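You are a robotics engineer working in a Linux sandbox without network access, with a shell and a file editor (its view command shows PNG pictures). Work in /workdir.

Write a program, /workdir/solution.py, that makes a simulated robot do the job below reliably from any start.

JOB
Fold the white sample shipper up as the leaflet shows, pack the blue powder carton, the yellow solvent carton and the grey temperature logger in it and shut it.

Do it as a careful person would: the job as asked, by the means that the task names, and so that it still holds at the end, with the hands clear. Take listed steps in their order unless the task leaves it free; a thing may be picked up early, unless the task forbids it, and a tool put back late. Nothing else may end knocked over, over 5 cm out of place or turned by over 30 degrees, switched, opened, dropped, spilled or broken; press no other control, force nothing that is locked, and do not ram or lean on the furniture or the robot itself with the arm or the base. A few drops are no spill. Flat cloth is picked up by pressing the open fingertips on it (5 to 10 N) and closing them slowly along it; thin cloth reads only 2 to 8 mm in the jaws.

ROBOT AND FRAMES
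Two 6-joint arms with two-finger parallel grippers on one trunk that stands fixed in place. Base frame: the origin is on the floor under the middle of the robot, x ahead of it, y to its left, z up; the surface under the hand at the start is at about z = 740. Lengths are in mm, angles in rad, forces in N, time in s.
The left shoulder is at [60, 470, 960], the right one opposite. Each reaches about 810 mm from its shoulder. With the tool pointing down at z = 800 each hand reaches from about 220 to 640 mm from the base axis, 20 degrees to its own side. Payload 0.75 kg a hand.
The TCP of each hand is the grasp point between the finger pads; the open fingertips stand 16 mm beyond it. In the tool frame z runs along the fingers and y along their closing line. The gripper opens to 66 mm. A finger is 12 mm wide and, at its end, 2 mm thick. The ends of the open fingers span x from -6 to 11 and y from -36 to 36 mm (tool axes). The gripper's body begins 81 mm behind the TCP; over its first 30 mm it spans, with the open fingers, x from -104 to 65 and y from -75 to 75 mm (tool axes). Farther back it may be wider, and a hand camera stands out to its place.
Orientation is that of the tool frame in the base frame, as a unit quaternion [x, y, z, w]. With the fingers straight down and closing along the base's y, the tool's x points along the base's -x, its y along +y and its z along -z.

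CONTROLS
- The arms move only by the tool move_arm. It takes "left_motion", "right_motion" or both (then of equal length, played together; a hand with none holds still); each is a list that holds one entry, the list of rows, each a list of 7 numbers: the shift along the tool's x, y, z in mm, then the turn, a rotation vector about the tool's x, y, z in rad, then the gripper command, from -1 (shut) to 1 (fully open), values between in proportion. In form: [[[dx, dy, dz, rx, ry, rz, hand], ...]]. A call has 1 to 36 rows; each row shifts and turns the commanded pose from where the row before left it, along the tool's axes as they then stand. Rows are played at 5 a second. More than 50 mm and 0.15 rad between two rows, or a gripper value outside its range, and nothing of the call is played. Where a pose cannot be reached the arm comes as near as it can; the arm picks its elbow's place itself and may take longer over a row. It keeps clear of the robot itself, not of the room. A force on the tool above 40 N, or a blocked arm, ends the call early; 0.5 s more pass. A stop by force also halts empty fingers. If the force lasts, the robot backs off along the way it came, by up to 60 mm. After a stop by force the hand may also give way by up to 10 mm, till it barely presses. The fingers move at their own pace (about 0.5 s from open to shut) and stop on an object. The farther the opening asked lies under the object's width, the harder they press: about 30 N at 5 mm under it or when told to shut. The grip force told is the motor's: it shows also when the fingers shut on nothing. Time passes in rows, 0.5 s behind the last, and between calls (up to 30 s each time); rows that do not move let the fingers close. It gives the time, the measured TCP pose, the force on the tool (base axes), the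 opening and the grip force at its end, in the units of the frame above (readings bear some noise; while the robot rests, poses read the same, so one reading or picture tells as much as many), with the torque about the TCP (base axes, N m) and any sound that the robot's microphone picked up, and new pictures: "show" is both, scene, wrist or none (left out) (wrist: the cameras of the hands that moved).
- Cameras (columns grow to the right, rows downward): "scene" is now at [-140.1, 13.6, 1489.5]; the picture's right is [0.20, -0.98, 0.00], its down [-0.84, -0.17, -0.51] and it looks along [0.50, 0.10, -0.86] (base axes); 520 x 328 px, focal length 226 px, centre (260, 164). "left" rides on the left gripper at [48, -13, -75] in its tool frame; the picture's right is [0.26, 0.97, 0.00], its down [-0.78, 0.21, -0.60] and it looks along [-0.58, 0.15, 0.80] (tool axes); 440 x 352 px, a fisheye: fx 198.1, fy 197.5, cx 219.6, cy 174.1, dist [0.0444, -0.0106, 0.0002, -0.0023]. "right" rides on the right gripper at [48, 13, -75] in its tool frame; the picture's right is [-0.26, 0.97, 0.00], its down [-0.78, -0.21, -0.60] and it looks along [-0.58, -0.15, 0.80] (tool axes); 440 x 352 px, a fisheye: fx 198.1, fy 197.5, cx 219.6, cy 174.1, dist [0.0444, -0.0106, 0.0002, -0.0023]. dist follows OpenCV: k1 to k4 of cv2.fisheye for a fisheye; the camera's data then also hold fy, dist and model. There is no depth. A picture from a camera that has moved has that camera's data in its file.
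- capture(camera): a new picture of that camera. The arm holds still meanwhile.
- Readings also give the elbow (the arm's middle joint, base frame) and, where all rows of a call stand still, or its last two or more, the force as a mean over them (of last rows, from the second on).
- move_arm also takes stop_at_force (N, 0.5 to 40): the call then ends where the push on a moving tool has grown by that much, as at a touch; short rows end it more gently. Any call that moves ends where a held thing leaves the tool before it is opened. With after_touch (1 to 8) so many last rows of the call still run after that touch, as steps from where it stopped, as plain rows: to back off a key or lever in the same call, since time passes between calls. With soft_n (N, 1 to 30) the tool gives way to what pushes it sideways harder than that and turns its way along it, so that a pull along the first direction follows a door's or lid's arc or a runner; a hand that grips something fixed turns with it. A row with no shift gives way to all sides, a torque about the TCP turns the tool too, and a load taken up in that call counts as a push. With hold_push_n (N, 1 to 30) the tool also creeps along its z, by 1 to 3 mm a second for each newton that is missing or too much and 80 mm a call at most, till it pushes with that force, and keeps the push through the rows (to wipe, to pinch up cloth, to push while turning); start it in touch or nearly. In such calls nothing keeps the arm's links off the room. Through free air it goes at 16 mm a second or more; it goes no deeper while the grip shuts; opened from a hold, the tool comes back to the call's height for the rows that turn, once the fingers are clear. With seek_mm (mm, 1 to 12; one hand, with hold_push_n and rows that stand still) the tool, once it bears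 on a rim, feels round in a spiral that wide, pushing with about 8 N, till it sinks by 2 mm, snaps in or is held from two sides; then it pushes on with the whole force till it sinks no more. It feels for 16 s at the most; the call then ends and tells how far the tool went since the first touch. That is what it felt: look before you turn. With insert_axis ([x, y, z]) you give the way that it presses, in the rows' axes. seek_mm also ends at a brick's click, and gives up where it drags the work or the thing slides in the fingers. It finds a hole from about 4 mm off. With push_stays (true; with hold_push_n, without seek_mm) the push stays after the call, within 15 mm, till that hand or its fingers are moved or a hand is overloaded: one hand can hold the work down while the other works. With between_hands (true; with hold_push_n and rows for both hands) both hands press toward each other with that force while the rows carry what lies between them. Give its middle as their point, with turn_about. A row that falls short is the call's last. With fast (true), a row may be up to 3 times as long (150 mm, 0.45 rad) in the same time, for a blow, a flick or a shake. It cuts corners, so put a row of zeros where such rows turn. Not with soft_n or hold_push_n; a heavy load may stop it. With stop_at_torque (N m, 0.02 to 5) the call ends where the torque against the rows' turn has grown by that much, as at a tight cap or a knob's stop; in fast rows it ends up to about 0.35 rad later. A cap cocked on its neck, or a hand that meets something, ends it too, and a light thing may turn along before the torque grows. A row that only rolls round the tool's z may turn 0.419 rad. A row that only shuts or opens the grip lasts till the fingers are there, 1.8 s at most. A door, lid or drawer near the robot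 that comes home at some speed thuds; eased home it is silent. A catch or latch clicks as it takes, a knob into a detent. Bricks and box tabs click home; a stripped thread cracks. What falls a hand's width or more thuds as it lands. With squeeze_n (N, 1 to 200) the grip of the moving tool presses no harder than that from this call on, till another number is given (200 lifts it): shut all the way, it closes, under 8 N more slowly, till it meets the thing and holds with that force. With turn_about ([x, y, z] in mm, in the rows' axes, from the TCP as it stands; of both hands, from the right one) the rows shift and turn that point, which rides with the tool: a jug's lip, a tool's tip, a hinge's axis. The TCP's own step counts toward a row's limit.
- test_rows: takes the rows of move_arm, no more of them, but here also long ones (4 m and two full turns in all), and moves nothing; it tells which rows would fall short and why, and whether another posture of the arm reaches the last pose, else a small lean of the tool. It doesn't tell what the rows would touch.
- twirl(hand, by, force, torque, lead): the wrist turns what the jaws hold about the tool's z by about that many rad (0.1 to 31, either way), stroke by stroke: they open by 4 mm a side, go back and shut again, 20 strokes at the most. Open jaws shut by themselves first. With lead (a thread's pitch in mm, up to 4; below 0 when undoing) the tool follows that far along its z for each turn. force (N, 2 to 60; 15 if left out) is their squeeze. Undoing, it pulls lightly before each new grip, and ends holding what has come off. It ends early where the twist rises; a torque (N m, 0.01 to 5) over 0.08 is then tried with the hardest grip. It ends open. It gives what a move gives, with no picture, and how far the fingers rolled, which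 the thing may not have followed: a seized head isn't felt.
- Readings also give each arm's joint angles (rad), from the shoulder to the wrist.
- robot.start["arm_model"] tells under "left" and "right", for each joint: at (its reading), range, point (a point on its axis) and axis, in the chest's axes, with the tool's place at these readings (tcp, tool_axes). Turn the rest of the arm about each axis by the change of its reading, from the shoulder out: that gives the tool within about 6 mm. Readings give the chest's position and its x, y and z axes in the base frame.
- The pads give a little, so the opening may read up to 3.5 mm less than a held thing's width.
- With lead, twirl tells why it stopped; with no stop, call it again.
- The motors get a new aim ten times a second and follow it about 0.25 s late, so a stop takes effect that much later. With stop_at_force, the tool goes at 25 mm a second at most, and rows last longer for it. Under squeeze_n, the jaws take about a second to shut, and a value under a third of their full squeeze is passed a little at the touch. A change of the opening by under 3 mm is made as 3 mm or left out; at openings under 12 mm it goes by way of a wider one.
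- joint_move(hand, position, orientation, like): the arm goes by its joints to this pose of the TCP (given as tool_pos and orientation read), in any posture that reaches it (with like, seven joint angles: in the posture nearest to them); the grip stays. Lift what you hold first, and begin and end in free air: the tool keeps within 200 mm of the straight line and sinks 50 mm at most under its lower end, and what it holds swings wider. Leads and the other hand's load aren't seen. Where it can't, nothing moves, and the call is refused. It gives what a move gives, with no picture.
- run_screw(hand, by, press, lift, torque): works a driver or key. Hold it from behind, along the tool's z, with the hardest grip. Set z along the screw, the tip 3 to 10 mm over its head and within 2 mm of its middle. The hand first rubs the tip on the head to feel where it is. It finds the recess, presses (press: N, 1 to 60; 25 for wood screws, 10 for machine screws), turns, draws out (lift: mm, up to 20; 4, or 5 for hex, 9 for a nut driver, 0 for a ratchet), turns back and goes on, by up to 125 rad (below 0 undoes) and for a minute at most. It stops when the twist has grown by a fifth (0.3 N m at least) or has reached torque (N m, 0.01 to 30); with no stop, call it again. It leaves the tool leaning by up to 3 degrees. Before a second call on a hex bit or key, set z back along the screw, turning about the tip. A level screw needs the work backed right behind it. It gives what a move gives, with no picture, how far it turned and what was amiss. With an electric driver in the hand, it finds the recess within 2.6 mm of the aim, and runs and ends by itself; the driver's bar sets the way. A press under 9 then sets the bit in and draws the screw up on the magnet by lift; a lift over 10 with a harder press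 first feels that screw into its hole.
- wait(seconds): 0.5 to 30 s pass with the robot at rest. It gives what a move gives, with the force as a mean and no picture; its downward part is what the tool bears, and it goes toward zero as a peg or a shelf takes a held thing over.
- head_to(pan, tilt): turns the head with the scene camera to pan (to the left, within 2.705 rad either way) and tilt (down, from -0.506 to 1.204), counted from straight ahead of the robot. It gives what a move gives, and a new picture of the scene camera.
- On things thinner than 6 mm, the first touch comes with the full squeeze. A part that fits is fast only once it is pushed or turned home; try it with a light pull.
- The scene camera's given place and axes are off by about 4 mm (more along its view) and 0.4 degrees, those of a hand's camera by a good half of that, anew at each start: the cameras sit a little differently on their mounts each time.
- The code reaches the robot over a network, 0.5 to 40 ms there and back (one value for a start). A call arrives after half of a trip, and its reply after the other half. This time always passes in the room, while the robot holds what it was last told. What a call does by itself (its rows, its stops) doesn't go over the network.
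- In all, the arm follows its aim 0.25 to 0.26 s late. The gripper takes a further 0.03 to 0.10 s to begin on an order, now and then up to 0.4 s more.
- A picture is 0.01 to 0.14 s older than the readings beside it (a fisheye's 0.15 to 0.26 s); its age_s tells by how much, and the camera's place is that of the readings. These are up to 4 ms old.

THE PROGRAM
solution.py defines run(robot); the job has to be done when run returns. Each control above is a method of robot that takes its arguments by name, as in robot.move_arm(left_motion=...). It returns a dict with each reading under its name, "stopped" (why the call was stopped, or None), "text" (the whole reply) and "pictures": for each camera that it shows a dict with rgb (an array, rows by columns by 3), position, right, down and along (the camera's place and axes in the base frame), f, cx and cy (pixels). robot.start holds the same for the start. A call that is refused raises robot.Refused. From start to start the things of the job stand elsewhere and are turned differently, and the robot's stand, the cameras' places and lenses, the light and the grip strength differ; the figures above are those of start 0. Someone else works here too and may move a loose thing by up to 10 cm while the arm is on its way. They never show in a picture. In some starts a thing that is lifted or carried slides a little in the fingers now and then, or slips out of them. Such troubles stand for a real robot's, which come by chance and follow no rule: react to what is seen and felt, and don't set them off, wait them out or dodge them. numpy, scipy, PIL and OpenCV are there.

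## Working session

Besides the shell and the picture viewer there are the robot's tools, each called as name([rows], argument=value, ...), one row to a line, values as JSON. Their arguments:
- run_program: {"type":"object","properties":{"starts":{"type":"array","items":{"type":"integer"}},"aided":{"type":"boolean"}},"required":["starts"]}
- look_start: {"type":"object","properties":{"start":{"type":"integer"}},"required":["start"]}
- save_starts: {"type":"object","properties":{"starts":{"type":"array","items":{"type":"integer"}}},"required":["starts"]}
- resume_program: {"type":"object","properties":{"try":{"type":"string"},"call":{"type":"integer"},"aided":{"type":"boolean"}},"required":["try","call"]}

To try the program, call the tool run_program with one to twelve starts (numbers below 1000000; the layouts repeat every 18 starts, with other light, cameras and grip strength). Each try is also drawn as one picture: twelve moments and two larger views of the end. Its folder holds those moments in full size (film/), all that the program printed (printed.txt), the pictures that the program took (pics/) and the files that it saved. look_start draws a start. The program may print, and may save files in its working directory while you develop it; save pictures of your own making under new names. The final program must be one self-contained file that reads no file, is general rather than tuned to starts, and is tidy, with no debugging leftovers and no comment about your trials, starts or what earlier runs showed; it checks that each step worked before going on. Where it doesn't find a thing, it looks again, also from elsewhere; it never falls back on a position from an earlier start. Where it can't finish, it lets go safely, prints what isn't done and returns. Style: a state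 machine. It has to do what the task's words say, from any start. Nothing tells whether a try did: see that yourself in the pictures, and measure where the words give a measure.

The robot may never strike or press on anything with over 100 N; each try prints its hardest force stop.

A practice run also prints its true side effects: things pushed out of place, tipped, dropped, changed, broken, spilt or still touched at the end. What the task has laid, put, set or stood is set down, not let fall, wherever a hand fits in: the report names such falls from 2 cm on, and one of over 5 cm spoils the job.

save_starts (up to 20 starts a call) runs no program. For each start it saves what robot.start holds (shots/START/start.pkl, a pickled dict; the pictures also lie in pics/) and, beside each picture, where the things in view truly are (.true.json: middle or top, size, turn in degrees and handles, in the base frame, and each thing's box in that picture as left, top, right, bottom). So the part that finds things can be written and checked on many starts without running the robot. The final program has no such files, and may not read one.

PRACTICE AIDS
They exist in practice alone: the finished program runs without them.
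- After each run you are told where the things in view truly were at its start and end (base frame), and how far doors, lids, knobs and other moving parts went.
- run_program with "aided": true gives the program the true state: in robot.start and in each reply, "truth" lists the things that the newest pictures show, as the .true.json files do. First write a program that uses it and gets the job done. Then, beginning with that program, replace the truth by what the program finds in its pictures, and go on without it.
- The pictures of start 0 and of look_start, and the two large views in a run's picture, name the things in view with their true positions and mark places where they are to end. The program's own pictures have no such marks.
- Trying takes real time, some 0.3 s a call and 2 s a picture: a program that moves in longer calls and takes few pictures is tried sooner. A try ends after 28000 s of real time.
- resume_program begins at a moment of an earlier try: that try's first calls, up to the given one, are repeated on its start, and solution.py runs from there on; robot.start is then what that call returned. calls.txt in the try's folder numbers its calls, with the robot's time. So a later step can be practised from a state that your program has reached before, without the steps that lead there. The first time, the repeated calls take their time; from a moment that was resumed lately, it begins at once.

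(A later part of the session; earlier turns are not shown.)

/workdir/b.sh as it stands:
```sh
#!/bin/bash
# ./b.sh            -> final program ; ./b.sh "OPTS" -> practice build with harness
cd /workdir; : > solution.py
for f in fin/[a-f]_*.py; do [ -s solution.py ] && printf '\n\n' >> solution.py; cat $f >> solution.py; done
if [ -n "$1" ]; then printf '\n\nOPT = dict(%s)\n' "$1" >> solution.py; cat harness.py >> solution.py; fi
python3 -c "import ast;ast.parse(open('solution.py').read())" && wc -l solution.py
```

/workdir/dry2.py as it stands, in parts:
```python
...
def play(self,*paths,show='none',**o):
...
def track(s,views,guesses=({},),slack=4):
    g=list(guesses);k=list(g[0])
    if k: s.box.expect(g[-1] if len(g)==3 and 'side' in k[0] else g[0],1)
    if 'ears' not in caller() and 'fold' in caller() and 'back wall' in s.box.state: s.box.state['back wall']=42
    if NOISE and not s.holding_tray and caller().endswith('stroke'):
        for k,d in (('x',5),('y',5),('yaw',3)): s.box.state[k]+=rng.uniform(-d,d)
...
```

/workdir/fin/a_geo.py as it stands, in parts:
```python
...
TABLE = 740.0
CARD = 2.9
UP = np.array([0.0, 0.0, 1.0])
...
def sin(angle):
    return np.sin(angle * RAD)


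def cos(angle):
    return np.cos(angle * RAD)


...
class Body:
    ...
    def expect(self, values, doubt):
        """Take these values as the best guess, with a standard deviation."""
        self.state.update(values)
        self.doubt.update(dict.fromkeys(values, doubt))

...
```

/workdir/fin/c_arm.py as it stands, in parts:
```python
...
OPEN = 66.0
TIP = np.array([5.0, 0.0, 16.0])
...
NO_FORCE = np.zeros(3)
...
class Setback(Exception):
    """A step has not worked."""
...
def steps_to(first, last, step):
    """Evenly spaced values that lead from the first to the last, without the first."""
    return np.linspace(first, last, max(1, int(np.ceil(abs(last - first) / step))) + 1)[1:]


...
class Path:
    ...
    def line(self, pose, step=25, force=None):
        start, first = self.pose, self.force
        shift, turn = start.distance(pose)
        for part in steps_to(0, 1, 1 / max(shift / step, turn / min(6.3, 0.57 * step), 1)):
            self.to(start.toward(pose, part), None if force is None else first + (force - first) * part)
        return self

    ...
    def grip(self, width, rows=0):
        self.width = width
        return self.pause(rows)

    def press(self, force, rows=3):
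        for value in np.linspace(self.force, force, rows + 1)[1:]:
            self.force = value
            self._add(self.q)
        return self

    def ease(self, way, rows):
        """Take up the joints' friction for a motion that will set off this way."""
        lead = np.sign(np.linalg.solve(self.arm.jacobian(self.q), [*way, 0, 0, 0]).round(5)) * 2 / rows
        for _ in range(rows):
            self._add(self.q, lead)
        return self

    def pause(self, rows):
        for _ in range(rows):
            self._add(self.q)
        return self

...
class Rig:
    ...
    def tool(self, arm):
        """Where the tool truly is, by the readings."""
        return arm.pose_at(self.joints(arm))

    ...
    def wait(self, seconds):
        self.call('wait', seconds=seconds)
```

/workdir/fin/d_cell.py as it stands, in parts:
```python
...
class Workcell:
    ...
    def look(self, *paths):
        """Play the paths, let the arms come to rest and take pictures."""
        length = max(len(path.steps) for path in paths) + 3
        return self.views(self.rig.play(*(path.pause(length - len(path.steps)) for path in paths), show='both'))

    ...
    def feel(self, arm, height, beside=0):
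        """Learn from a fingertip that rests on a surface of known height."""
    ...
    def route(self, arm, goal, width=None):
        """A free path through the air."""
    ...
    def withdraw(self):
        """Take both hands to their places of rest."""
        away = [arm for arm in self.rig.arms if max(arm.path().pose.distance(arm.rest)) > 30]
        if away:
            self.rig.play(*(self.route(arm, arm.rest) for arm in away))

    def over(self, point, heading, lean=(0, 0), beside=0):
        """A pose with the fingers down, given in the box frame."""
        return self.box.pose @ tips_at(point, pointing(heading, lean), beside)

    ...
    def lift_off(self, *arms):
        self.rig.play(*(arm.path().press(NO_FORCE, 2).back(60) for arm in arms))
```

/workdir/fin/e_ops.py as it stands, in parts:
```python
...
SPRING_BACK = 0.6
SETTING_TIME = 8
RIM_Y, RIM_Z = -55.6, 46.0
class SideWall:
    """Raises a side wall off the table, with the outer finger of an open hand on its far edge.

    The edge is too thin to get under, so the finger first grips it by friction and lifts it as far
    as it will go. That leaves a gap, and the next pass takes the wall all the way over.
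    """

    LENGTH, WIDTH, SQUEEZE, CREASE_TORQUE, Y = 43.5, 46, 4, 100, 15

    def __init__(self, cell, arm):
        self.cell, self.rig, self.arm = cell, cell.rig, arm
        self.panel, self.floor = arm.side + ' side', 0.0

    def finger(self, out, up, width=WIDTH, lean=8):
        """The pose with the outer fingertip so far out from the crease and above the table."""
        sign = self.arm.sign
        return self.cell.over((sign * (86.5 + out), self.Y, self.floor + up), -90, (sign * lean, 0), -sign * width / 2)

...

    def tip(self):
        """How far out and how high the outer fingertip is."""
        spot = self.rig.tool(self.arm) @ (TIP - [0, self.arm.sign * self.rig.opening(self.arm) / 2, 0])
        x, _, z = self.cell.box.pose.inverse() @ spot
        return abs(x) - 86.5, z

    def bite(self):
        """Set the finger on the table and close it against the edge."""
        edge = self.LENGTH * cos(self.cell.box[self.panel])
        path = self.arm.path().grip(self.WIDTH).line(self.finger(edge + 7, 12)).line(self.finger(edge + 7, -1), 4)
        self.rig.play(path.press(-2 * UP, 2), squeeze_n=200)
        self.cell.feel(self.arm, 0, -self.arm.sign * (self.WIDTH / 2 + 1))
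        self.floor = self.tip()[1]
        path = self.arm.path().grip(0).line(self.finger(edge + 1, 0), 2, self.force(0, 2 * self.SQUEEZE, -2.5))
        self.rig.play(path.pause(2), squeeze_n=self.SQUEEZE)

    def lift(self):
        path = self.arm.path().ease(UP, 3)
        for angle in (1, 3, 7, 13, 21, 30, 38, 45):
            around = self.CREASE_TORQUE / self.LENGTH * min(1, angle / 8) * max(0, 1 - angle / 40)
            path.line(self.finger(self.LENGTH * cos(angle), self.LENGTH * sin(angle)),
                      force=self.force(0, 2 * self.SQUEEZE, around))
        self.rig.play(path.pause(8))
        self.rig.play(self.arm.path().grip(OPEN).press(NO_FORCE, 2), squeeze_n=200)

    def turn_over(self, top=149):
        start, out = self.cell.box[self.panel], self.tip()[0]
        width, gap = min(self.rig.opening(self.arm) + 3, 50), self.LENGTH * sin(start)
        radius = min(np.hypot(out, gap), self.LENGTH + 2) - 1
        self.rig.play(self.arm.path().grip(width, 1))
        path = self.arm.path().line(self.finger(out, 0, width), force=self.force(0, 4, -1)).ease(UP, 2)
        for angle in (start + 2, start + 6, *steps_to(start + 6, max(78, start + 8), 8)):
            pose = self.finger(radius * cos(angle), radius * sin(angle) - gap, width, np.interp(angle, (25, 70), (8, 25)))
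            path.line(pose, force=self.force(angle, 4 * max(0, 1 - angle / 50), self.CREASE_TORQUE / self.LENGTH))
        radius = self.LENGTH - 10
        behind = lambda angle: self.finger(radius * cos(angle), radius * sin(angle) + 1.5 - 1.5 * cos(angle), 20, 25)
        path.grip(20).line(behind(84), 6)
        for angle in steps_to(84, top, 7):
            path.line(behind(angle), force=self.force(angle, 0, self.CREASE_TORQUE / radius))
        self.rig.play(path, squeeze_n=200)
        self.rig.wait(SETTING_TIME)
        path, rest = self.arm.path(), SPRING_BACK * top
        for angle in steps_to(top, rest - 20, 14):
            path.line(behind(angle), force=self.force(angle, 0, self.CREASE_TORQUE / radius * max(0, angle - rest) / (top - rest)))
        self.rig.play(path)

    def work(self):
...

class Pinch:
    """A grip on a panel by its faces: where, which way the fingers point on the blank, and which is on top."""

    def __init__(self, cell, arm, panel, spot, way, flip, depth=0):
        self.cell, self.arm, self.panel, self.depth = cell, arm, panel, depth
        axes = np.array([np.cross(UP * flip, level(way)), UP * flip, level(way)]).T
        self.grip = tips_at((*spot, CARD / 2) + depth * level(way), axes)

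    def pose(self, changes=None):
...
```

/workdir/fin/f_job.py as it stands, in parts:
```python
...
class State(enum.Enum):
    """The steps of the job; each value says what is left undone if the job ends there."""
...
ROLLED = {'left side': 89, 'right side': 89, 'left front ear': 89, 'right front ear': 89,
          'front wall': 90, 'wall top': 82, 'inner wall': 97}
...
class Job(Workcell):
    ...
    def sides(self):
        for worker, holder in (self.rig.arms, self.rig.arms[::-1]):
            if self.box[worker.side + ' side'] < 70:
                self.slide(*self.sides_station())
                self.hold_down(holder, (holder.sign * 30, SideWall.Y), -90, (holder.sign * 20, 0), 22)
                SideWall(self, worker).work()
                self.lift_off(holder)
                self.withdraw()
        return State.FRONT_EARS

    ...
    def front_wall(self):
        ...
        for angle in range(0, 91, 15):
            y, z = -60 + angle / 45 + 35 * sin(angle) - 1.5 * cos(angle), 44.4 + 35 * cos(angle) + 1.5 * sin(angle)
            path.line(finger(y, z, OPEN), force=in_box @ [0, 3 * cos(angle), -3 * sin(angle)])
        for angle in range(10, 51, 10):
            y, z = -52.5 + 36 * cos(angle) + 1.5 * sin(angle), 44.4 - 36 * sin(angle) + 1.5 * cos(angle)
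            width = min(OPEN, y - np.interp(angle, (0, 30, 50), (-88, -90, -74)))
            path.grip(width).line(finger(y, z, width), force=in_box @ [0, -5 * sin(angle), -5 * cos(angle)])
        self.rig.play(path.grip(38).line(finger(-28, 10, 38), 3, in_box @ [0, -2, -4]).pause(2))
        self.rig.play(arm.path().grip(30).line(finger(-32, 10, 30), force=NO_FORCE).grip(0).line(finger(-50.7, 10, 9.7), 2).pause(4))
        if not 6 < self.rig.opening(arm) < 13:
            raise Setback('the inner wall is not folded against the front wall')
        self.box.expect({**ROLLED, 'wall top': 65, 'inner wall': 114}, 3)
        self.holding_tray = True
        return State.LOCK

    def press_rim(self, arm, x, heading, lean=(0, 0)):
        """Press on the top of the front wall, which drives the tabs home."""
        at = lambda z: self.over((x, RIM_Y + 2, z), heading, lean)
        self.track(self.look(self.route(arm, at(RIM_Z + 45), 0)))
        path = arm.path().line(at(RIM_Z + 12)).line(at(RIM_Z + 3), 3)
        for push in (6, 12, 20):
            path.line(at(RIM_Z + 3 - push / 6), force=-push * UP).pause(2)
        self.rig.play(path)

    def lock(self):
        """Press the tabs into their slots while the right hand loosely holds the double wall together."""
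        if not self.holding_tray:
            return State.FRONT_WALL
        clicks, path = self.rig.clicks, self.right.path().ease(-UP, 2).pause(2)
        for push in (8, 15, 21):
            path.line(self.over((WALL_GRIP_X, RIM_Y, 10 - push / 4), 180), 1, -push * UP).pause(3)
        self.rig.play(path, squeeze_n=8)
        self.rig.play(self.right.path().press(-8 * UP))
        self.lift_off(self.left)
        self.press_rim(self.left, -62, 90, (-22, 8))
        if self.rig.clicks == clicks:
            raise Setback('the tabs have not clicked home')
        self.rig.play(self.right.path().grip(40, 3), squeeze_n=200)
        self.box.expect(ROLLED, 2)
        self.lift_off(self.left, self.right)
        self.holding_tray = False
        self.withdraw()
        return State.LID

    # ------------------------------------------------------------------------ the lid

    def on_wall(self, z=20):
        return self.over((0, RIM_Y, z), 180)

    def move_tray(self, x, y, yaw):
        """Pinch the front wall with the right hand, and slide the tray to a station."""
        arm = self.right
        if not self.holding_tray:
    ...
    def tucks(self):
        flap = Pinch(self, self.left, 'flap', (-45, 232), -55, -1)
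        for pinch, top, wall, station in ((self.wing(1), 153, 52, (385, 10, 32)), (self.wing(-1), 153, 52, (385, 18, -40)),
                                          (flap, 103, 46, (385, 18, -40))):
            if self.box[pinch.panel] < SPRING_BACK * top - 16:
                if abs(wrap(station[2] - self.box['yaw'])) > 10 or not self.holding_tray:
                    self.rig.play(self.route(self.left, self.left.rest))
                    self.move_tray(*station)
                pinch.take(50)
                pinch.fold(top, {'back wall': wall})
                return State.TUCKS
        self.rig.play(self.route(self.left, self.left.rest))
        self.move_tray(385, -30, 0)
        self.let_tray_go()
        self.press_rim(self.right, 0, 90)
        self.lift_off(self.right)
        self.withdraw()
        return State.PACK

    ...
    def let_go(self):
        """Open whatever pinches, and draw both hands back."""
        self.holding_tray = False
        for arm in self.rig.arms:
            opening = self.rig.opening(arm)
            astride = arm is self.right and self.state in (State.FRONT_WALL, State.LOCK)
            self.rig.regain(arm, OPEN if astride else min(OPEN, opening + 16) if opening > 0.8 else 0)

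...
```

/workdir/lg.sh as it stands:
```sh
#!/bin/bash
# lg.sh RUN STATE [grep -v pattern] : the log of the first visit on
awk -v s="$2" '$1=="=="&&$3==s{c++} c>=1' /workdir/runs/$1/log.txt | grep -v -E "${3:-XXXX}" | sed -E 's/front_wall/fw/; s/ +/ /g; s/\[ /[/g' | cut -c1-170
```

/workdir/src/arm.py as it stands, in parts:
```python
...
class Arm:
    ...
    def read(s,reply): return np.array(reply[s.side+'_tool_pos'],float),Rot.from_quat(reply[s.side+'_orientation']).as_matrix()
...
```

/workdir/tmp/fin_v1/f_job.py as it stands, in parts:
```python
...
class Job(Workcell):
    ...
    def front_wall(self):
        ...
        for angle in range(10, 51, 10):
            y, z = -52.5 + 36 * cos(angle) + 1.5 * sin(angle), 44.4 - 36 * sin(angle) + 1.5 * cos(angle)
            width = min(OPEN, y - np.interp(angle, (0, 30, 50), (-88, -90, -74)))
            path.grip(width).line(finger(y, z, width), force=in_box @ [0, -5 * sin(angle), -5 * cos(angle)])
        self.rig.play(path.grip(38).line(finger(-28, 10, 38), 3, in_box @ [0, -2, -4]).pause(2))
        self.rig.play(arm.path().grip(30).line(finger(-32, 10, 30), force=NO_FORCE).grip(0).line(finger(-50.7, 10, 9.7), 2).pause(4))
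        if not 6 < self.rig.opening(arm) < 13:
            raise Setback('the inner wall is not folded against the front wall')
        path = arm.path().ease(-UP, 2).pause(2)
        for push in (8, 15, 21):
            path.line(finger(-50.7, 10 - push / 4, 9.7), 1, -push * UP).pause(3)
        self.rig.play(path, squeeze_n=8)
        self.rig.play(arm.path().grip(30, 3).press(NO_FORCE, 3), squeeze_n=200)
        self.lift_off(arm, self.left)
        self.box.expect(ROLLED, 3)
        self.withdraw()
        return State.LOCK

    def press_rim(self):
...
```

```bash
cd /workdir
python3 - <<'E'
p='fin/e_ops.py';s=open(p).read()
a=s.index("    def tip(self):");b=s.index("class Pinch:")
s=s[:a]+'''    def bite(self):
        """Set the finger on the table and close it against the edge."""
        edge, beside = self.LENGTH * cos(self.cell.box[self.panel]), -self.arm.sign * (self.WIDTH / 2 + 1)
        path = self.arm.path().grip(self.WIDTH).line(self.finger(edge + 7, 12)).line(self.finger(edge + 7, -1), 4)
        self.rig.play(path.press(-2 * UP, 2), squeeze_n=200)
        self.cell.feel(self.arm, 0, beside)
        self.floor = (self.rig.tool(self.arm) @ (TIP + [0, beside, 0]))[2] - TABLE
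        path = self.arm.path().grip(0).line(self.finger(edge + 1, 0), 2, self.force(0, 2 * self.SQUEEZE, -2.5))
        self.rig.play(path.pause(2), squeeze_n=self.SQUEEZE)

    def lift(self):
        path = self.arm.path().ease(UP, 3)
        for angle in (1, 3, 7, 13, 21, 30, 38, 45):
            around = self.CREASE_TORQUE / self.LENGTH * min(1, angle / 8) * max(0, 1 - angle / 40)
            path.line(self.finger(self.LENGTH * cos(angle), self.LENGTH * sin(angle)),
                      force=self.force(0, 2 * self.SQUEEZE, around))
        self.rig.play(path.pause(8))
        self.rig.play(self.arm.path().grip(OPEN).press(NO_FORCE, 2), squeeze_n=200)

    def behind(self, angle, gap=0, lean=25, overlap=10):
        """The pose with the outer finger behind the wall, reaching a little beyond its edge."""
        slope = max(angle, 90 - lean)
        out = self.LENGTH * cos(angle) + CARD / 2 * sin(angle) - overlap * cos(slope) + gap
        up = self.LENGTH * sin(angle) + CARD / 2 * (1 - cos(angle)) - overlap * sin(slope)
        return self.finger(out, max(up, 1.5), self.opening(angle), lean)

    @staticmethod
    def opening(angle):
        return np.interp(angle, (50, 90), (40, 20))

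    def turn_over(self, top=147):
        start, push = self.cell.box[self.panel], self.CREASE_TORQUE / (self.LENGTH - 10)
        path = self.arm.path().grip(self.opening(start)).line(self.behind(start, 12), 14)
        path.line(self.behind(start), 4, self.force(0, 3, 0))
        for angle in steps_to(start, top, 7):
            path.grip(self.opening(angle)).line(self.behind(angle), force=self.force(angle, 3 * max(0, 1 - angle / 65), push))
        self.rig.play(path, squeeze_n=200)
        self.rig.wait(SETTING_TIME)
        path, rest = self.arm.path(), SPRING_BACK * top
        for angle in steps_to(top, rest - 20, 14):
            path.grip(self.opening(angle))
            path.line(self.behind(angle), force=self.force(angle, 0, push * max(0, angle - rest) / (top - rest)))
        self.rig.play(path)

    def work(self):
        """Make passes until the wall stands."""
        cell, hover = self.cell, lambda: self.finger(self.LENGTH + 7, 55)
        cell.track(cell.look(cell.route(self.arm, hover(), self.WIDTH)))
        for _ in range(7):
            if cell.box[self.panel] > self.UPRIGHT:
                return
            if cell.box[self.panel] < 14:
                self.bite()
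                self.lift()
                angles = (0, 14, 28, 42)
            else:
                self.turn_over()
                cell.box.expect({f'{self.arm.side} {end} ear': -10 for end in ('front', 'back')}, 8)
                angles = (86, 60, 35, 15)
            views = cell.look(self.arm.path().grip(self.WIDTH).line(hover()))
            cell.track(views, [{self.panel: angle} for angle in angles])
        if cell.box[self.panel] < self.UPRIGHT - 10:
            raise Setback(f'the {self.panel} stays down')


'''+s[b:]
s=s.replace("LENGTH, WIDTH, SQUEEZE, CREASE_TORQUE, Y = 43.5, 46, 4, 100, 15","LENGTH, WIDTH, SQUEEZE, CREASE_TORQUE, Y, UPRIGHT = 43.5, 46, 4, 100, 15, 81")
open(p,'w').write(s)

p='fin/f_job.py';s=open(p).read()
a=s.index("    def lock(self):");b=s.index("    # ------------------------------------------------------------------------ the lid")
s=s[:a]+'''    def lock(self):
        """Press the tabs into their slots until they have clicked."""
        for x in (0, -45, 45):
            if self.rig.clicks < 2:
                self.press_rim(x, 180)
        if not self.rig.clicks:
            raise Setback('the tabs have not clicked home')
        self.box.expect(ROLLED, 3)
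        self.withdraw()
        return State.LID

'''+s[b:]
s=s.replace('''    def press_rim(self, arm, x, heading, lean=(0, 0)):
        """Press on the top of the front wall, which drives the tabs home."""
        at = lambda z: self.over((x, RIM_Y + 2, z), heading, lean)
''','''    def press_rim(self, x, heading):
        """Press on the top of the front wall, which drives the tabs home."""
        arm, at = self.right, lambda z: self.over((x, RIM_Y + 1, z), heading)
''').replace('''force=-push * UP).pause(2)
        self.rig.play(path)

    def lock''','''force=-push * UP).pause(2)
        self.rig.play(path)
        self.lift_off(arm)

    def lock''').replace('''        self.press_rim(self.right, 0, 90)
        self.lift_off(self.right)
''','''        self.press_rim(0, 90)
''')
s=s.replace('''        self.rig.play(arm.path().grip(30).line(finger(-32, 10, 30), force=NO_FORCE).grip(0).line(finger(-50.7, 10, 9.7), 2).pause(4))
''','''        path = arm.path().grip(30).line(finger(-32, 12, 30), force=NO_FORCE)
        self.rig.play(path.grip(0).line(finger(-50.7, 14, 9.7), 2).pause(4))
''').replace('''        self.box.expect({**ROLLED, 'wall top': 65, 'inner wall': 114}, 3)
        self.holding_tray = True
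        return State.LOCK
''','''        path = arm.path().ease(-UP, 2).pause(2)
        for push in (8, 15, 21):
            path.line(finger(-50.7, 14 - push / 2.5, 9.7), 1, -push * UP).pause(3)
        self.rig.play(path, squeeze_n=8)
        self.rig.play(arm.path().grip(OPEN, 3).press(NO_FORCE, 3), squeeze_n=200)
        self.lift_off(arm, self.left)
        self.box.expect(ROLLED, 3)
        self.withdraw()
        return State.LOCK
''')
s=s.replace("if self.box[worker.side + ' side'] < 70:","if self.box[worker.side + ' side'] < SideWall.UPRIGHT - 10:")
s=s.replace("""            astride = arm is self.right and self.state in (State.FRONT_WALL, State.LOCK)""","""            astride = arm is self.right and self.state is State.FRONT_WALL""")
open(p,'w').write(s)
E
sed -i "s/g\[-1\] if len(g)==3 and 'side' in k\[0\] else g\[0\]/g[2] if g[0][k[0]]==0 and 'side' in k[0] else g[0]/" dry2.py
python3 dry2.py 590 1 q; python3 dry2.py 724 0 | grep -E "rock|lock|turn_over|FAIL|front_wall";  ./b.sh "setbacks=3"
```

```text
FAILED the left arm does not reach [278. 109. 773.] [('work', 87), ('turn_over', 63), ('line', 152), ('to', 141)]
rows 282
sides.work.turn_over 60 {'lq5': 18, 'hands': 18}
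front_wall.rock.hold_down 25 {}
front_wall.rock.take 27 {'lplate': 23}
front_wall.rock 52 {'lplate': 25, 'hands': 12}
front_wall.rock.release 8 {'lplate': 25}
front_wall.hold_down 38 {}
front_wall 79 {'hands': 17}
front_wall.lift_off 5 {'hands': 22}
front_wall.withdraw 16 {}
2012 solution.py
```

```bash
cd /workdir && python3 - <<'E'
p='fin/e_ops.py';s=open(p).read()
s=s.replace("def behind(self, angle, gap=0, lean=25, overlap=10):","def behind(self, angle, gap=0, overlap=10):").replace("""        slope = max(angle, 90 - lean)
""","""        lean = np.interp(angle, (30, 75), (12, 25))
        slope = max(angle, 90 - lean)
""")
open(p,'w').write(s)
E
for s in 1 2 3 4; do python3 dry2.py 585 $s | grep -E "turn_over|FAIL"; done;  ./b.sh "setbacks=3"
```

```text
sides.work.turn_over 60 {'lq5': 21, 'lplate': 20, 'hands': 18}
sides.work.turn_over 62 {'lq5': 19, 'lplate': 24, 'hands': 18}
sides.work.turn_over 61 {'lq5': 25, 'lplate': 23, 'hands': 18}
sides.work.turn_over 60 {'lplate': 17, 'hands': 18}
2013 solution.py
```

run_program(starts=[1,10,11,12,3,4], aided=true)

```text
start 1: the program ran to its end; ended at 829 s after 253 calls; force stops 0; side effects: none; picture: runs/045_start1/film.png
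truly, at the start (base frame, mm): white sample shipper middle [424.0, 244.0, 741.0], turned 60.0 degrees; blue powder carton middle [278.0, -93.0, 755.0], turned 45.0 degrees; white sample shipper inside top [422.0, 244.0, 743.0], turned 60.0 degrees; yellow solvent carton middle [319.0, 62.0, 755.0], turned 129.0 degrees; grey temperature logger middle [497.0, -55.0, 749.0], turned 10.0 degrees; white sample shipper back wall middle [354.0, 284.0, 741.0], turned to -0.0 degrees (shut 90.0, open 0.0); white sample shipper left back ear middle [300.0, 191.0, 741.0], turned to 0.0 degrees (shut 90.0, open 0.0); white sample shipper lid middle [289.0, 322.0, 741.0], turned to -0.0 degrees (shut 90.0, open 0.0); white sample shipper left side middle [369.0, 150.0, 741.0], turned to 0.0 degrees (shut 90.0, open 0.0); white sample shipper right back ear middle [409.0, 377.0, 741.0], turned to 0.0 degrees (shut 90.0, open 0.0); white sample shipper right side middle [478.0, 337.0, 741.0], turned to 0.0 degrees (shut 90.0, open 0.0); white sample shipper left lid wing middle [237.0, 239.0, 741.0], turned to 0.0 degrees (shut 90.0, open 0.0); white sample shipper front wall middle [493.0, 203.0, 741.0], turned to -0.0 degrees (shut 90.0, open 0.0); white sample shipper right lid wing middle [335.0, 408.0, 741.0], turned to 0.0 degrees (shut 90.0, open 0.0); white sample shipper wall top middle [515.0, 190.0, 741.0], turned to -0.0 degrees (shut 90.0, open 0.0); white sample shipper left front ear middle [441.0, 109.0, 741.0], turned to -0.0 degrees (shut 90.0, open 0.0)
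truly, at the end (base frame, mm): white sample shipper inside top [383.0, -30.0, 743.0], turned 0.0 degrees; white sample shipper wall top middle [383.0, -88.0, 785.0], turned to 85.7 degrees (shut 90.0, open 0.0); shipper leaflet middle [678.0, 379.0, 873.0], turned -80.0 degrees; white sample shipper front wall middle [383.0, -91.0, 763.0], turned to 89.3 degrees (shut 90.0, open 0.0); white sample shipper inner wall middle [383.0, -84.0, 764.0], turned to 93.3 degrees (shut 90.0, open 0.0); white sample shipper lid flap middle [383.0, -79.0, 766.0], turned to 85.7 degrees (shut 90.0, open 0.0)
truly, parts that move: white sample shipper back wall turns from 90 (shut) to 0 (open) degrees: -0 at the start, -0.9 to 90.6 on the way, 87.1 at the end; white sample shipper left back ear turns from 90 (shut) to 0 (open) degrees: 0 at the start, -31.2 to 149.9 on the way, 89.4 at the end; white sample shipper lid turns from 90 (shut) to 0 (open) degrees: -0 at the start, -1 to 93.8 on the way, 93.8 at the end; white sample shipper left side turns from 90 (shut) to 0 (open) degrees: 0 at the start, 0 to 147.3 on the way, 89.2 at the end; white sample shipper right back ear turns from 90 (shut) to 0 (open) degrees: 0 at the start, -13.1 to 151.1 on the way, 89.5 at the end; white sample shipper right side turns from 90 (shut) to 0 (open) degrees: 0 at the start, 0 to 140.7 on the way, 89.2 at the end; white sample shipper left lid wing turns from 90 (shut) to 0 (open) degrees: 0 at the start, 0 to 149.8 on the way, 87.7 at the end; white sample shipper front wall turns from 90 (shut) to 0 (open) degrees: -0 at the start, -0.5 to 90 on the way, 89.3 at the end
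111 SETBACK [('front_ears', 1610), ('ears', 1602), ('take', 1324), ('route', 1169)]
Setback while folding the front ears in: the right arm does not reach [ 260. -118.  826.].
181 front_wall heard: click, click
END t=829 real=633 at 383 -31 0 err -1 -6 -1 RW88(+2) FL86(+1) LID94(+2) RBE90(-1) BW87(-3) LW88(-1) RS89(+2) LBE89(-1) LS89(+3) LFE90(-8) RFE90(-2) FW89(+1) WT86(-1) IW93(+2)

start 10: the program ran to its end; ended at 876 s after 334 calls; force stops 2, the hardest at 43 N; side effects: none; picture: runs/045_start10/film.png
truly, at the start (base frame, mm): white sample shipper middle [465.0, 260.0, 741.0], turned -13.0 degrees; blue powder carton middle [433.0, -108.0, 755.0], turned -106.0 degrees; white sample shipper inside top [466.0, 262.0, 743.0], turned -13.0 degrees; yellow solvent carton middle [514.0, -34.0, 755.0], turned -171.0 degrees; grey temperature logger middle [383.0, 52.0, 749.0], turned 150.0 degrees; white sample shipper left side middle [360.0, 284.0, 741.0], turned to 0.0 degrees (shut 90.0, open 0.0); white sample shipper left front ear middle [342.0, 204.0, 741.0], turned to -0.0 degrees (shut 90.0, open 0.0); white sample shipper left back ear middle [378.0, 363.0, 741.0], turned to 0.0 degrees (shut 90.0, open 0.0); white sample shipper inner wall middle [436.0, 134.0, 741.0], turned to 0.0 degrees (shut 90.0, open 0.0); white sample shipper front wall middle [447.0, 182.0, 741.0], turned to -0.0 degrees (shut 90.0, open 0.0); white sample shipper back wall middle [483.0, 339.0, 741.0], turned to -0.0 degrees (shut 90.0, open 0.0); white sample shipper wall top middle [442.0, 157.0, 741.0], turned to -0.0 degrees (shut 90.0, open 0.0); white sample shipper left lid wing middle [406.0, 437.0, 741.0], turned to 0.0 degrees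 (shut 90.0, open 0.0); white sample shipper lid middle [500.0, 413.0, 741.0], turned to -0.0 degrees (shut 90.0, open 0.0); white sample shipper right side middle [571.0, 236.0, 741.0], turned to 0.0 degrees (shut 90.0, open 0.0); white sample shipper right front ear middle [552.0, 156.0, 741.0], turned to -0.0 degrees (shut 90.0, open 0.0)
truly, at the end (base frame, mm): white sample shipper middle [372.0, 22.0, 742.0], turned 0.0 degrees; blue powder carton middle [353.0, -248.0, 755.0], turned 0.0 degrees; white sample shipper inside top [372.0, 23.0, 743.0], turned 0.0 degrees; yellow solvent carton middle [424.0, -247.0, 755.0], turned 180.0 degrees; grey temperature logger middle [498.0, -247.0, 749.0], turned -1.0 degrees; white sample shipper wall top middle [371.0, -35.0, 785.0], turned to 89.5 degrees (shut 90.0, open 0.0); white sample shipper inner wall middle [371.0, -31.0, 763.0], turned to 89.6 degrees (shut 90.0, open 0.0); white sample shipper front wall middle [371.0, -38.0, 763.0], turned to 89.3 degrees (shut 90.0, open 0.0); white sample shipper lid middle [373.0, 178.0, 742.0], turned to -0.0 degrees (shut 90.0, open 0.0); white sample shipper left front ear middle [312.0, -34.0, 763.0], turned to 89.5 degrees (shut 90.0, open 0.0); white sample shipper lid flap middle [373.0, 249.0, 742.0], turned to 0.3 degrees (shut 90.0, open 0.0); white sample shipper right side middle [459.0, 21.0, 763.0], turned to 89.1 degrees (shut 90.0, open 0.0); white sample shipper left side middle [285.0, 22.0, 763.0], turned to 89.1 degrees (shut 90.0, open 0.0); white sample shipper back wall middle [372.0, 102.0, 742.0], turned to -0.0 degrees (shut 90.0, open 0.0); white sample shipper right lid wing middle [471.0, 180.0, 742.0], turned to 0.8 degrees (shut 90.0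, open 0.0); white sample shipper right back ear middle [435.0, 78.0, 763.0], turned to 87.1 degrees (shut 90.0, open 0.0)
truly, parts that move: white sample shipper left side turns from 90 (shut) to 0 (open) degrees: 0 at the start, 0 to 145.2 on the way, 89.1 at the end; white sample shipper left front ear turns from 90 (shut) to 0 (open) degrees: -0 at the start, -25.4 to 150.5 on the way, 89.5 at the end; white sample shipper left back ear turns from 90 (shut) to 0 (open) degrees: 0 at the start, -25.4 to 149.3 on the way, 86.4 at the end; white sample shipper inner wall turns from 90 (shut) to 0 (open) degrees: 0 at the start, 0 to 108.2 on the way, 89.6 at the end; white sample shipper front wall turns from 90 (shut) to 0 (open) degrees: -0 at the start, -1.7 to 90.4 on the way, 89.3 at the end; white sample shipper back wall turns from 90 (shut) to 0 (open) degrees: -0 at the start, -5.4 to 1.9 on the way, -0 at the end; white sample shipper wall top turns from 90 (shut) to 0 (open) degrees: -0 at the start, -0.6 to 98.1 on the way, 89.5 at the end; white sample shipper left lid wing turns from 90 (shut) to 0 (open) degrees: 0 at the start, 0 to 1.3 on the way, 1 at the end
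173 front_wall heard: click, click
174 SETBACK [('front_wall', 1678), ('play', 986)]
Setback while raising the front wall: a move ended early: stopped in row 1 (right hand): the force on the tool passed its limit at 43 N (the readings are from after the stop); the commanded pose is now the measured one.
192 SETBACK [('front_wall', 1678), ('play', 986)]
Setback while raising the front wall: a move ended early: stopped in row 1 (right hand): the force on the tool passed its limit at 42 N (the readings are from after the stop); the commanded pose is now the measured one.
263 SETBACK [('front_wall', 1645), ('slide', 1575)]
Setback while raising the front wall: the blank does not follow the fingertips.
334 SETBACK [('front_wall', 1645), ('slide', 1575)]
END t=876 real=759 at 372 22 0 err 1 1 -0 LBE86(+0) LS89(+1) IW90(-57) WT90(-27) LFE90(-5) FW89(-1) RFE90(-8) RBE87(+2) RS89(-0)

start 11: the program ran to its end; ended at 918 s after 371 calls; force stops 1, the hardest at 47 N; side effects: none; picture: runs/045_start11/film.png
truly, at the start (base frame, mm): white sample shipper middle [456.0, 329.0, 741.0], turned -158.0 degrees; blue powder carton middle [469.0, -49.0, 755.0], turned -103.0 degrees; white sample shipper inside top [457.0, 327.0, 743.0], turned -158.0 degrees; yellow solvent carton middle [369.0, 71.0, 755.0], turned 96.0 degrees; grey temperature logger middle [268.0, -38.0, 749.0], turned 99.0 degrees; white sample shipper right lid wing middle [426.0, 145.0, 741.0], turned to 0.0 degrees (shut 90.0, open 0.0); white sample shipper right back ear middle [386.0, 214.0, 741.0], turned to 0.0 degrees (shut 90.0, open 0.0); white sample shipper right front ear middle [325.0, 365.0, 741.0], turned to -0.0 degrees (shut 90.0, open 0.0); white sample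 shipper front wall middle [426.0, 404.0, 741.0], turned to -0.0 degrees (shut 90.0, open 0.0); white sample shipper wall top middle [416.0, 427.0, 741.0], turned to -0.0 degrees (shut 90.0, open 0.0); white sample shipper right side middle [356.0, 288.0, 741.0], turned to 0.0 degrees (shut 90.0, open 0.0); white sample shipper inner wall middle [407.0, 449.0, 741.0], turned to 0.0 degrees (shut 90.0, open 0.0); white sample shipper lid flap middle [542.0, 118.0, 741.0], turned to 0.0 degrees (shut 90.0, open 0.0); white sample shipper lid middle [515.0, 184.0, 741.0], turned to -0.0 degrees (shut 90.0, open 0.0); white sample shipper back wall middle [487.0, 254.0, 741.0], turned to -0.0 degrees (shut 90.0, open 0.0); white sample shipper left front ear middle [525.0, 446.0, 741.0], turned to -0.0 degrees (shut 90.0, open 0.0)
truly, at the end (base frame, mm): white sample shipper middle [369.0, 22.0, 742.0], turned -1.0 degrees; blue powder carton middle [307.0, -249.0, 755.0], turned 0.0 degrees; white sample shipper inside top [369.0, 24.0, 743.0], turned -1.0 degrees; yellow solvent carton middle [489.0, -245.0, 755.0], turned 180.0 degrees; grey temperature logger middle [396.0, -246.0, 749.0], turned -180.0 degrees; white sample shipper wall top middle [368.0, -34.0, 784.0], turned to 91.1 degrees (shut 90.0, open 0.0); white sample shipper inner wall middle [368.0, -30.0, 763.0], turned to 87.9 degrees (shut 90.0, open 0.0); white sample shipper front wall middle [368.0, -37.0, 763.0], turned to 89.3 degrees (shut 90.0, open 0.0); white sample shipper lid middle [371.0, 179.0, 741.0], turned to 0.0 degrees (shut 90.0, open 0.0); white sample shipper left front ear middle [308.0, -33.0, 763.0], turned to 89.5 degrees (shut 90.0, open 0.0); white sample shipper lid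 flap middle [372.0, 250.0, 742.0], turned to 1.0 degrees (shut 90.0, open 0.0); white sample shipper right side middle [456.0, 21.0, 763.0], turned to 89.2 degrees (shut 90.0, open 0.0); white sample shipper left side middle [282.0, 24.0, 763.0], turned to 89.2 degrees (shut 90.0, open 0.0); white sample shipper back wall middle [370.0, 103.0, 742.0], turned to -0.0 degrees (shut 90.0, open 0.0); white sample shipper right lid wing middle [468.0, 180.0, 742.0], turned to 0.7 degrees (shut 90.0, open 0.0); white sample shipper right back ear middle [432.0, 79.0, 763.0], turned to 87.2 degrees (shut 90.0, open 0.0)
truly, parts that move: white sample shipper right lid wing turns from 90 (shut) to 0 (open) degrees: 0 at the start, 0 to 0.8 on the way, 0.7 at the end; white sample shipper right back ear turns from 90 (shut) to 0 (open) degrees: 0 at the start, -12.9 to 151 on the way, 87.2 at the end; white sample shipper right front ear turns from 90 (shut) to 0 (open) degrees: -0 at the start, -12.9 to 150.9 on the way, 89.5 at the end; white sample shipper front wall turns from 90 (shut) to 0 (open) degrees: -0 at the start, -1 to 89.9 on the way, 89.3 at the end; white sample shipper wall top turns from 90 (shut) to 0 (open) degrees: -0 at the start, -0.5 to 97.7 on the way, 91.1 at the end; white sample shipper right side turns from 90 (shut) to 0 (open) degrees: 0 at the start, 0 to 140.5 on the way, 89.2 at the end; white sample shipper inner wall turns from 90 (shut) to 0 (open) degrees: 0 at the start, -0.1 to 109.2 on the way, 87.9 at the end; white sample shipper lid flap turns from 90 (shut) to 0 (open) degrees: 0 at the start, 0 to 1 on the way, 1 at the end
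157 front_wall heard: click, click
158 SETBACK [('front_wall', 1678), ('play', 986)]
Setback while raising the front wall: a move ended early: stopped in row 1 (right hand): the force on the tool passed its limit at 47 N (the readings are from after the stop); the commanded pose is now the measured one.
229 SETBACK [('front_wall', 1645), ('slide', 1575)]
Setback while raising the front wall: the blank does not follow the fingertips.
300 SETBACK [('front_wall', 1645), ('slide', 1575)]
Setback while raising the front wall: the blank does not follow the fingertips.
371 SETBACK [('front_wall', 1645), ('slide', 1575)]
END t=918 real=825 at 369 22 -1 err 3 1 0 RFE90(-8) IW88(-42) WT91(-26) FW89(-2) RS89(+0) RBE87(+2) LFE90(-7) LS89(-0) LBE87(+1)

start 12: the program ran to its end; ended at 769 s after 257 calls; force stops 4, the hardest at 41 N; side effects: shipper is still touched; picture: runs/045_start12/film.png
truly, at the start (base frame, mm): white sample shipper middle [515.0, 213.0, 741.0], turned 120.0 degrees; blue powder carton middle [406.0, -81.0, 755.0], turned 157.0 degrees; white sample shipper inside top [513.0, 213.0, 743.0], turned 120.0 degrees; yellow solvent carton middle [518.0, -163.0, 755.0], turned -64.0 degrees; grey temperature logger middle [541.0, -23.0, 749.0], turned -116.0 degrees; white sample shipper right back ear middle [392.0, 267.0, 741.0], turned to 0.0 degrees (shut 90.0, open 0.0); white sample shipper right lid wing middle [329.0, 218.0, 741.0], turned to 0.0 degrees (shut 90.0, open 0.0); white sample shipper back wall middle [445.0, 173.0, 741.0], turned to -0.0 degrees (shut 90.0, open 0.0); white sample shipper right side middle [461.0, 307.0, 741.0], turned to 0.0 degrees (shut 90.0, open 0.0); white sample shipper lid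 middle [380.0, 135.0, 741.0], turned to -0.0 degrees (shut 90.0, open 0.0); white sample shipper lid flap middle [318.0, 99.0, 741.0], turned to 0.0 degrees (shut 90.0, open 0.0); white sample shipper right front ear middle [532.0, 348.0, 741.0], turned to -0.0 degrees (shut 90.0, open 0.0); white sample shipper front wall middle [585.0, 254.0, 741.0], turned to -0.0 degrees (shut 90.0, open 0.0); white sample shipper left back ear middle [500.0, 80.0, 741.0], turned to 0.0 degrees (shut 90.0, open 0.0); white sample shipper left lid wing middle [426.0, 49.0, 741.0], turned to 0.0 degrees (shut 90.0, open 0.0); white sample shipper wall top middle [606.0, 266.0, 741.0], turned to -0.0 degrees (shut 90.0, open 0.0)
truly, at the end (base frame, mm): white sample shipper middle [383.0, 30.0, 741.0], turned -1.0 degrees; blue powder carton middle [400.0, -249.0, 755.0], turned 179.0 degrees; white sample shipper inside top [383.0, 31.0, 743.0], turned -1.0 degrees; yellow solvent carton middle [312.0, -246.0, 755.0], turned 0.0 degrees; grey temperature logger middle [479.0, -250.0, 749.0], turned 0.0 degrees; white sample shipper back wall middle [385.0, 111.0, 742.0], turned to 0.3 degrees (shut 90.0, open 0.0); white sample shipper front wall middle [382.0, -29.0, 763.0], turned to 89.6 degrees (shut 90.0, open 0.0); white sample shipper inner wall middle [382.0, -22.0, 765.0], turned to 104.5 degrees (shut 90.0, open 0.0); white sample shipper right front ear middle [442.0, -27.0, 764.0], turned to 89.6 degrees (shut 90.0, open 0.0); white sample shipper wall top middle [382.0, -26.0, 785.0], turned to 74.2 degrees (shut 90.0, open 0.0); white sample shipper left back ear middle [322.0, 88.0, 764.0], turned to 86.2 degrees (shut 90.0, open 0.0); white sample shipper right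 back ear middle [447.0, 86.0, 764.0], turned to 86.6 degrees (shut 90.0, open 0.0); white sample shipper right side middle [470.0, 28.0, 763.0], turned to 88.4 degrees (shut 90.0, open 0.0); white sample shipper lid middle [386.0, 186.0, 742.0], turned to -0.4 degrees (shut 90.0, open 0.0); white sample shipper left side middle [296.0, 31.0, 763.0], turned to 88.4 degrees (shut 90.0, open 0.0); white sample shipper left lid wing middle [288.0, 190.0, 742.0], turned to 1.1 degrees (shut 90.0, open 0.0)
truly, parts that move: white sample shipper right back ear turns from 90 (shut) to 0 (open) degrees: 0 at the start, -10.4 to 150.4 on the way, 86.6 at the end; white sample shipper right lid wing turns from 90 (shut) to 0 (open) degrees: 0 at the start, 0 to 1.2 on the way, 1 at the end; white sample shipper back wall turns from 90 (shut) to 0 (open) degrees: -0 at the start, -4.5 to 2.1 on the way, 0.3 at the end; white sample shipper right side turns from 90 (shut) to 0 (open) degrees: 0 at the start, 0 to 139.4 on the way, 88.4 at the end; white sample shipper lid turns from 90 (shut) to 0 (open) degrees: -0 at the start, -0.4 to 3.3 on the way, -0.4 at the end; white sample shipper lid flap turns from 90 (shut) to 0 (open) degrees: 0 at the start, 0 to 0.8 on the way, 0.6 at the end; white sample shipper right front ear turns from 90 (shut) to 0 (open) degrees: -0 at the start, -10.5 to 150.5 on the way, 89.6 at the end; white sample shipper front wall turns from 90 (shut) to 0 (open) degrees: -0 at the start, -2 to 90 on the way, 89.6 at the end
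203 SETBACK [('front_wall', 1678), ('play', 986)]
Setback while raising the front wall: a move ended early: stopped in row 1 (right hand): the force on the tool passed its limit at 41 N (the readings are from after the stop); the commanded pose is now the measured one.
221 SETBACK [('front_wall', 1678), ('play', 986)]
Setback while raising the front wall: a move ended early: stopped in row 1 (right hand): the force on the tool passed its limit at 40 N (the readings are from after the stop); the commanded pose is now the measured one.
239 SETBACK [('front_wall', 1678), ('play', 986)]
Setback while raising the front wall: a move ended early: stopped in row 1 (right hand): the force on the tool passed its limit at 41 N (the readings are from after the stop); the commanded pose is now the measured one.
257 SETBACK [('front_wall', 1678), ('play', 986)]
END t=769 real=615 at 383 30 -1 err -2 3 0 RBE87(+0) RS88(-1) RFE90(-8) LBE86(+1) FW90(-2) WT74(-20) IW104(-66) LS88(-0) LFE90(-4)

start 3: the program ran to its end; ended at 68 s after 31 calls; force stops 0; side effects: none; picture: runs/045_start3/film.png
truly, at the start (base frame, mm): white sample shipper middle [472.0, 174.0, 741.0], turned 70.0 degrees; blue powder carton middle [359.0, -209.0, 755.0], turned 82.0 degrees; white sample shipper inside top [470.0, 175.0, 743.0], turned 70.0 degrees; yellow solvent carton middle [327.0, -8.0, 755.0], turned -170.0 degrees; grey temperature logger middle [524.0, -60.0, 749.0], turned -137.0 degrees; white sample shipper left lid wing middle [289.0, 136.0, 741.0], turned to 0.0 degrees (shut 90.0, open 0.0); white sample shipper left back ear middle [360.0, 100.0, 741.0], turned to 0.0 degrees (shut 90.0, open 0.0); white sample shipper lid middle [325.0, 227.0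, 741.0], turned to -0.0 degrees (shut 90.0, open 0.0); white sample shipper back wall middle [396.0, 201.0, 741.0], turned to -0.0 degrees (shut 90.0, open 0.0); white sample shipper lid flap middle [258.0, 251.0, 741.0], turned to 0.0 degrees (shut 90.0, open 0.0); white sample shipper left side middle [436.0, 72.0, 741.0], turned to 0.0 degrees (shut 90.0, open 0.0); white sample shipper right lid wing middle [355.0, 320.0, 741.0], turned to 0.0 degrees (shut 90.0, open 0.0); white sample shipper right back ear middle [433.0, 303.0, 741.0], turned to 0.0 degrees (shut 90.0, open 0.0); white sample shipper left front ear middle [514.0, 45.0, 741.0], turned to -0.0 degrees (shut 90.0, open 0.0); white sample shipper front wall middle [548.0, 147.0, 741.0], turned to -0.0 degrees (shut 90.0, open 0.0); white sample shipper right side middle [508.0, 276.0, 741.0], turned to 0.0 degrees (shut 90.0, open 0.0)
truly, at the end (base frame, mm): white sample shipper middle [472.0, 174.0, 741.0], turned 70.0 degrees; blue powder carton middle [359.0, -209.0, 755.0], turned 82.0 degrees; white sample shipper inside top [470.0, 175.0, 743.0], turned 70.0 degrees; yellow solvent carton middle [327.0, -8.0, 755.0], turned -170.0 degrees; grey temperature logger middle [524.0, -60.0, 749.0], turned -137.0 degrees; white sample shipper right lid wing middle [355.0, 320.0, 741.0], turned to 0.0 degrees (shut 90.0, open 0.0); white sample shipper lid flap middle [258.0, 251.0, 741.0], turned to 0.0 degrees (shut 90.0, open 0.0); white sample shipper right back ear middle [433.0, 303.0, 741.0], turned to 0.0 degrees (shut 90.0, open 0.0); white sample shipper lid middle [325.0, 227.0, 741.0], turned to -0.0 degrees (shut 90.0, open 0.0); white sample shipper back wall middle [396.0, 201.0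, 741.0], turned to -0.0 degrees (shut 90.0, open 0.0); white sample shipper right side middle [508.0, 276.0, 741.0], turned to 0.0 degrees (shut 90.0, open 0.0); white sample shipper left lid wing middle [289.0, 136.0, 741.0], turned to 0.0 degrees (shut 90.0, open 0.0)
truly, parts that move: white sample shipper left lid wing turns from 90 (shut) to 0 (open) degrees: 0 at the start, 0 to 0 on the way, 0 at the end; white sample shipper left back ear turns from 90 (shut) to 0 (open) degrees: 0 at the start, 0 to 0 on the way, 0 at the end; white sample shipper lid turns from 90 (shut) to 0 (open) degrees: -0 at the start, -0 to -0 on the way, -0 at the end; white sample shipper back wall turns from 90 (shut) to 0 (open) degrees: -0 at the start, -0 to -0 on the way, -0 at the end; white sample shipper lid flap turns from 90 (shut) to 0 (open) degrees: 0 at the start, 0 to 0 on the way, 0 at the end; white sample shipper left side turns from 90 (shut) to 0 (open) degrees: 0 at the start, 0 to 0 on the way, 0 at the end; white sample shipper right lid wing turns from 90 (shut) to 0 (open) degrees: 0 at the start, 0 to 0 on the way, 0 at the end; white sample shipper right back ear turns from 90 (shut) to 0 (open) degrees: 0 at the start, 0 to 0 on the way, 0 at the end
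13 SETBACK [('clear', 1519)]
Setback while moving the items out of the way: the left hand cannot move the blue carton.
19 SETBACK [('clear', 1519)]
Setback while moving the items out of the way: the left hand cannot move the blue carton.
25 SETBACK [('clear', 1519)]
Setback while moving the items out of the way: the left hand cannot move the blue carton.
31 SETBACK [('clear', 1519)]
END t=68 real=55 at 472 174 70 err 0 -0 0

start 4: the program ran to its end; ended at 961 s after 383 calls; force stops 1, the hardest at 42 N; side effects: none; picture: runs/045_start4/film.png
truly, at the start (base frame, mm): white sample shipper middle [317.0, 333.0, 741.0], turned -79.0 degrees; blue powder carton middle [449.0, 137.0, 755.0], turned -51.0 degrees; white sample shipper inside top [318.0, 333.0, 743.0], turned -79.0 degrees; yellow solvent carton middle [315.0, 126.0, 755.0], turned -42.0 degrees; grey temperature logger middle [314.0, -95.0, 749.0], turned 121.0 degrees; white sample shipper back wall middle [396.0, 348.0, 741.0], turned to -0.0 degrees (shut 90.0, open 0.0); white sample shipper left back ear middle [375.0, 454.0, 741.0], turned to 0.0 degrees (shut 90.0, open 0.0); white sample shipper lid middle [470.0, 362.0, 741.0], turned to -0.0 degrees (shut 90.0, open 0.0); white sample shipper left lid wing middle [454.0, 459.0, 741.0], turned to 0.0 degrees (shut 90.0, open 0.0); white sample shipper left side middle [296.0, 439.0, 741.0], turned to 0.0 degrees (shut 90.0, open 0.0); white sample shipper lid flap middle [540.0, 376.0, 741.0], turned to 0.0 degrees (shut 90.0, open 0.0); white sample shipper right back ear middle [416.0, 242.0, 741.0], turned to 0.0 degrees (shut 90.0, open 0.0); white sample shipper right lid wing middle [491.0, 267.0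, 741.0], turned to 0.0 degrees (shut 90.0, open 0.0); white sample shipper right front ear middle [256.0, 211.0, 741.0], turned to -0.0 degrees (shut 90.0, open 0.0); white sample shipper right side middle [337.0, 227.0, 741.0], turned to 0.0 degrees (shut 90.0, open 0.0); white sample shipper front wall middle [237.0, 318.0, 741.0], turned to -0.0 degrees (shut 90.0, open 0.0)
truly, at the end (base frame, mm): white sample shipper middle [370.0, 32.0, 742.0], turned 0.0 degrees; blue powder carton middle [489.0, -238.0, 755.0], turned -180.0 degrees; white sample shipper inside top [370.0, 34.0, 743.0], turned 0.0 degrees; yellow solvent carton middle [401.0, -240.0, 755.0], turned -179.0 degrees; grey temperature logger middle [312.0, -243.0, 749.0], turned -179.0 degrees; white sample shipper wall top middle [370.0, -24.0, 785.0], turned to 85.2 degrees (shut 90.0, open 0.0); white sample shipper inner wall middle [370.0, -20.0, 764.0], turned to 93.8 degrees (shut 90.0, open 0.0); white sample shipper front wall middle [369.0, -27.0, 763.0], turned to 89.3 degrees (shut 90.0, open 0.0); white sample shipper lid middle [371.0, 188.0, 741.0], turned to 0.5 degrees (shut 90.0, open 0.0); white sample shipper right front ear middle [429.0, -24.0, 764.0], turned to 89.5 degrees (shut 90.0, open 0.0); white sample shipper left front ear middle [310.0, -24.0, 764.0], turned to 89.5 degrees (shut 90.0, open 0.0); white sample shipper lid flap middle [371.0, 259.0, 742.0], turned to 0.2 degrees (shut 90.0, open 0.0); white sample shipper back wall middle [370.0, 113.0, 742.0], turned to -0.7 degrees (shut 90.0, open 0.0); white sample shipper right side middle [457.0, 31.0, 763.0], turned to 88.8 degrees (shut 90.0, open 0.0); white sample shipper right lid wing middle [469.0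, 190.0, 742.0], turned to 0.6 degrees (shut 90.0, open 0.0); white sample shipper left side middle [283.0, 32.0, 763.0], turned to 88.8 degrees (shut 90.0, open 0.0)
truly, parts that move: white sample shipper back wall turns from 90 (shut) to 0 (open) degrees: -0 at the start, -1.8 to 2 on the way, -0.7 at the end; white sample shipper left back ear turns from 90 (shut) to 0 (open) degrees: 0 at the start, -28.7 to 150.5 on the way, 86.6 at the end; white sample shipper lid turns from 90 (shut) to 0 (open) degrees: -0 at the start, -0.4 to 1.3 on the way, 0.5 at the end; white sample shipper left lid wing turns from 90 (shut) to 0 (open) degrees: 0 at the start, 0 to 1.1 on the way, 0.9 at the end; white sample shipper left side turns from 90 (shut) to 0 (open) degrees: 0 at the start, 0 to 146.8 on the way, 88.8 at the end; white sample shipper lid flap turns from 90 (shut) to 0 (open) degrees: 0 at the start, 0 to 0.2 on the way, 0.2 at the end; white sample shipper right back ear turns from 90 (shut) to 0 (open) degrees: 0 at the start, -13.3 to 149.3 on the way, 86.1 at the end; white sample shipper right lid wing turns from 90 (shut) to 0 (open) degrees: 0 at the start, 0 to 0.7 on the way, 0.6 at the end
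169 front_wall heard: click, click
170 SETBACK [('front_wall', 1678), ('play', 986)]
Setback while raising the front wall: a move ended early: stopped in row 1 (right hand): the force on the tool passed its limit at 42 N (the readings are from after the stop); the commanded pose is now the measured one.
241 SETBACK [('front_wall', 1645), ('slide', 1575)]
Setback while raising the front wall: the blank does not follow the fingertips.
312 SETBACK [('front_wall', 1645), ('slide', 1575)]
Setback while raising the front wall: the blank does not follow the fingertips.
383 SETBACK [('front_wall', 1645), ('slide', 1575)]
END t=961 real=814 at 370 32 0 err 1 -3 -1 LS89(-1) LFE90(-6) LBE87(+2) FW89(-2) WT85(-29) IW94(-55) RFE90(-8) RS89(-0) RBE86(+3)
```

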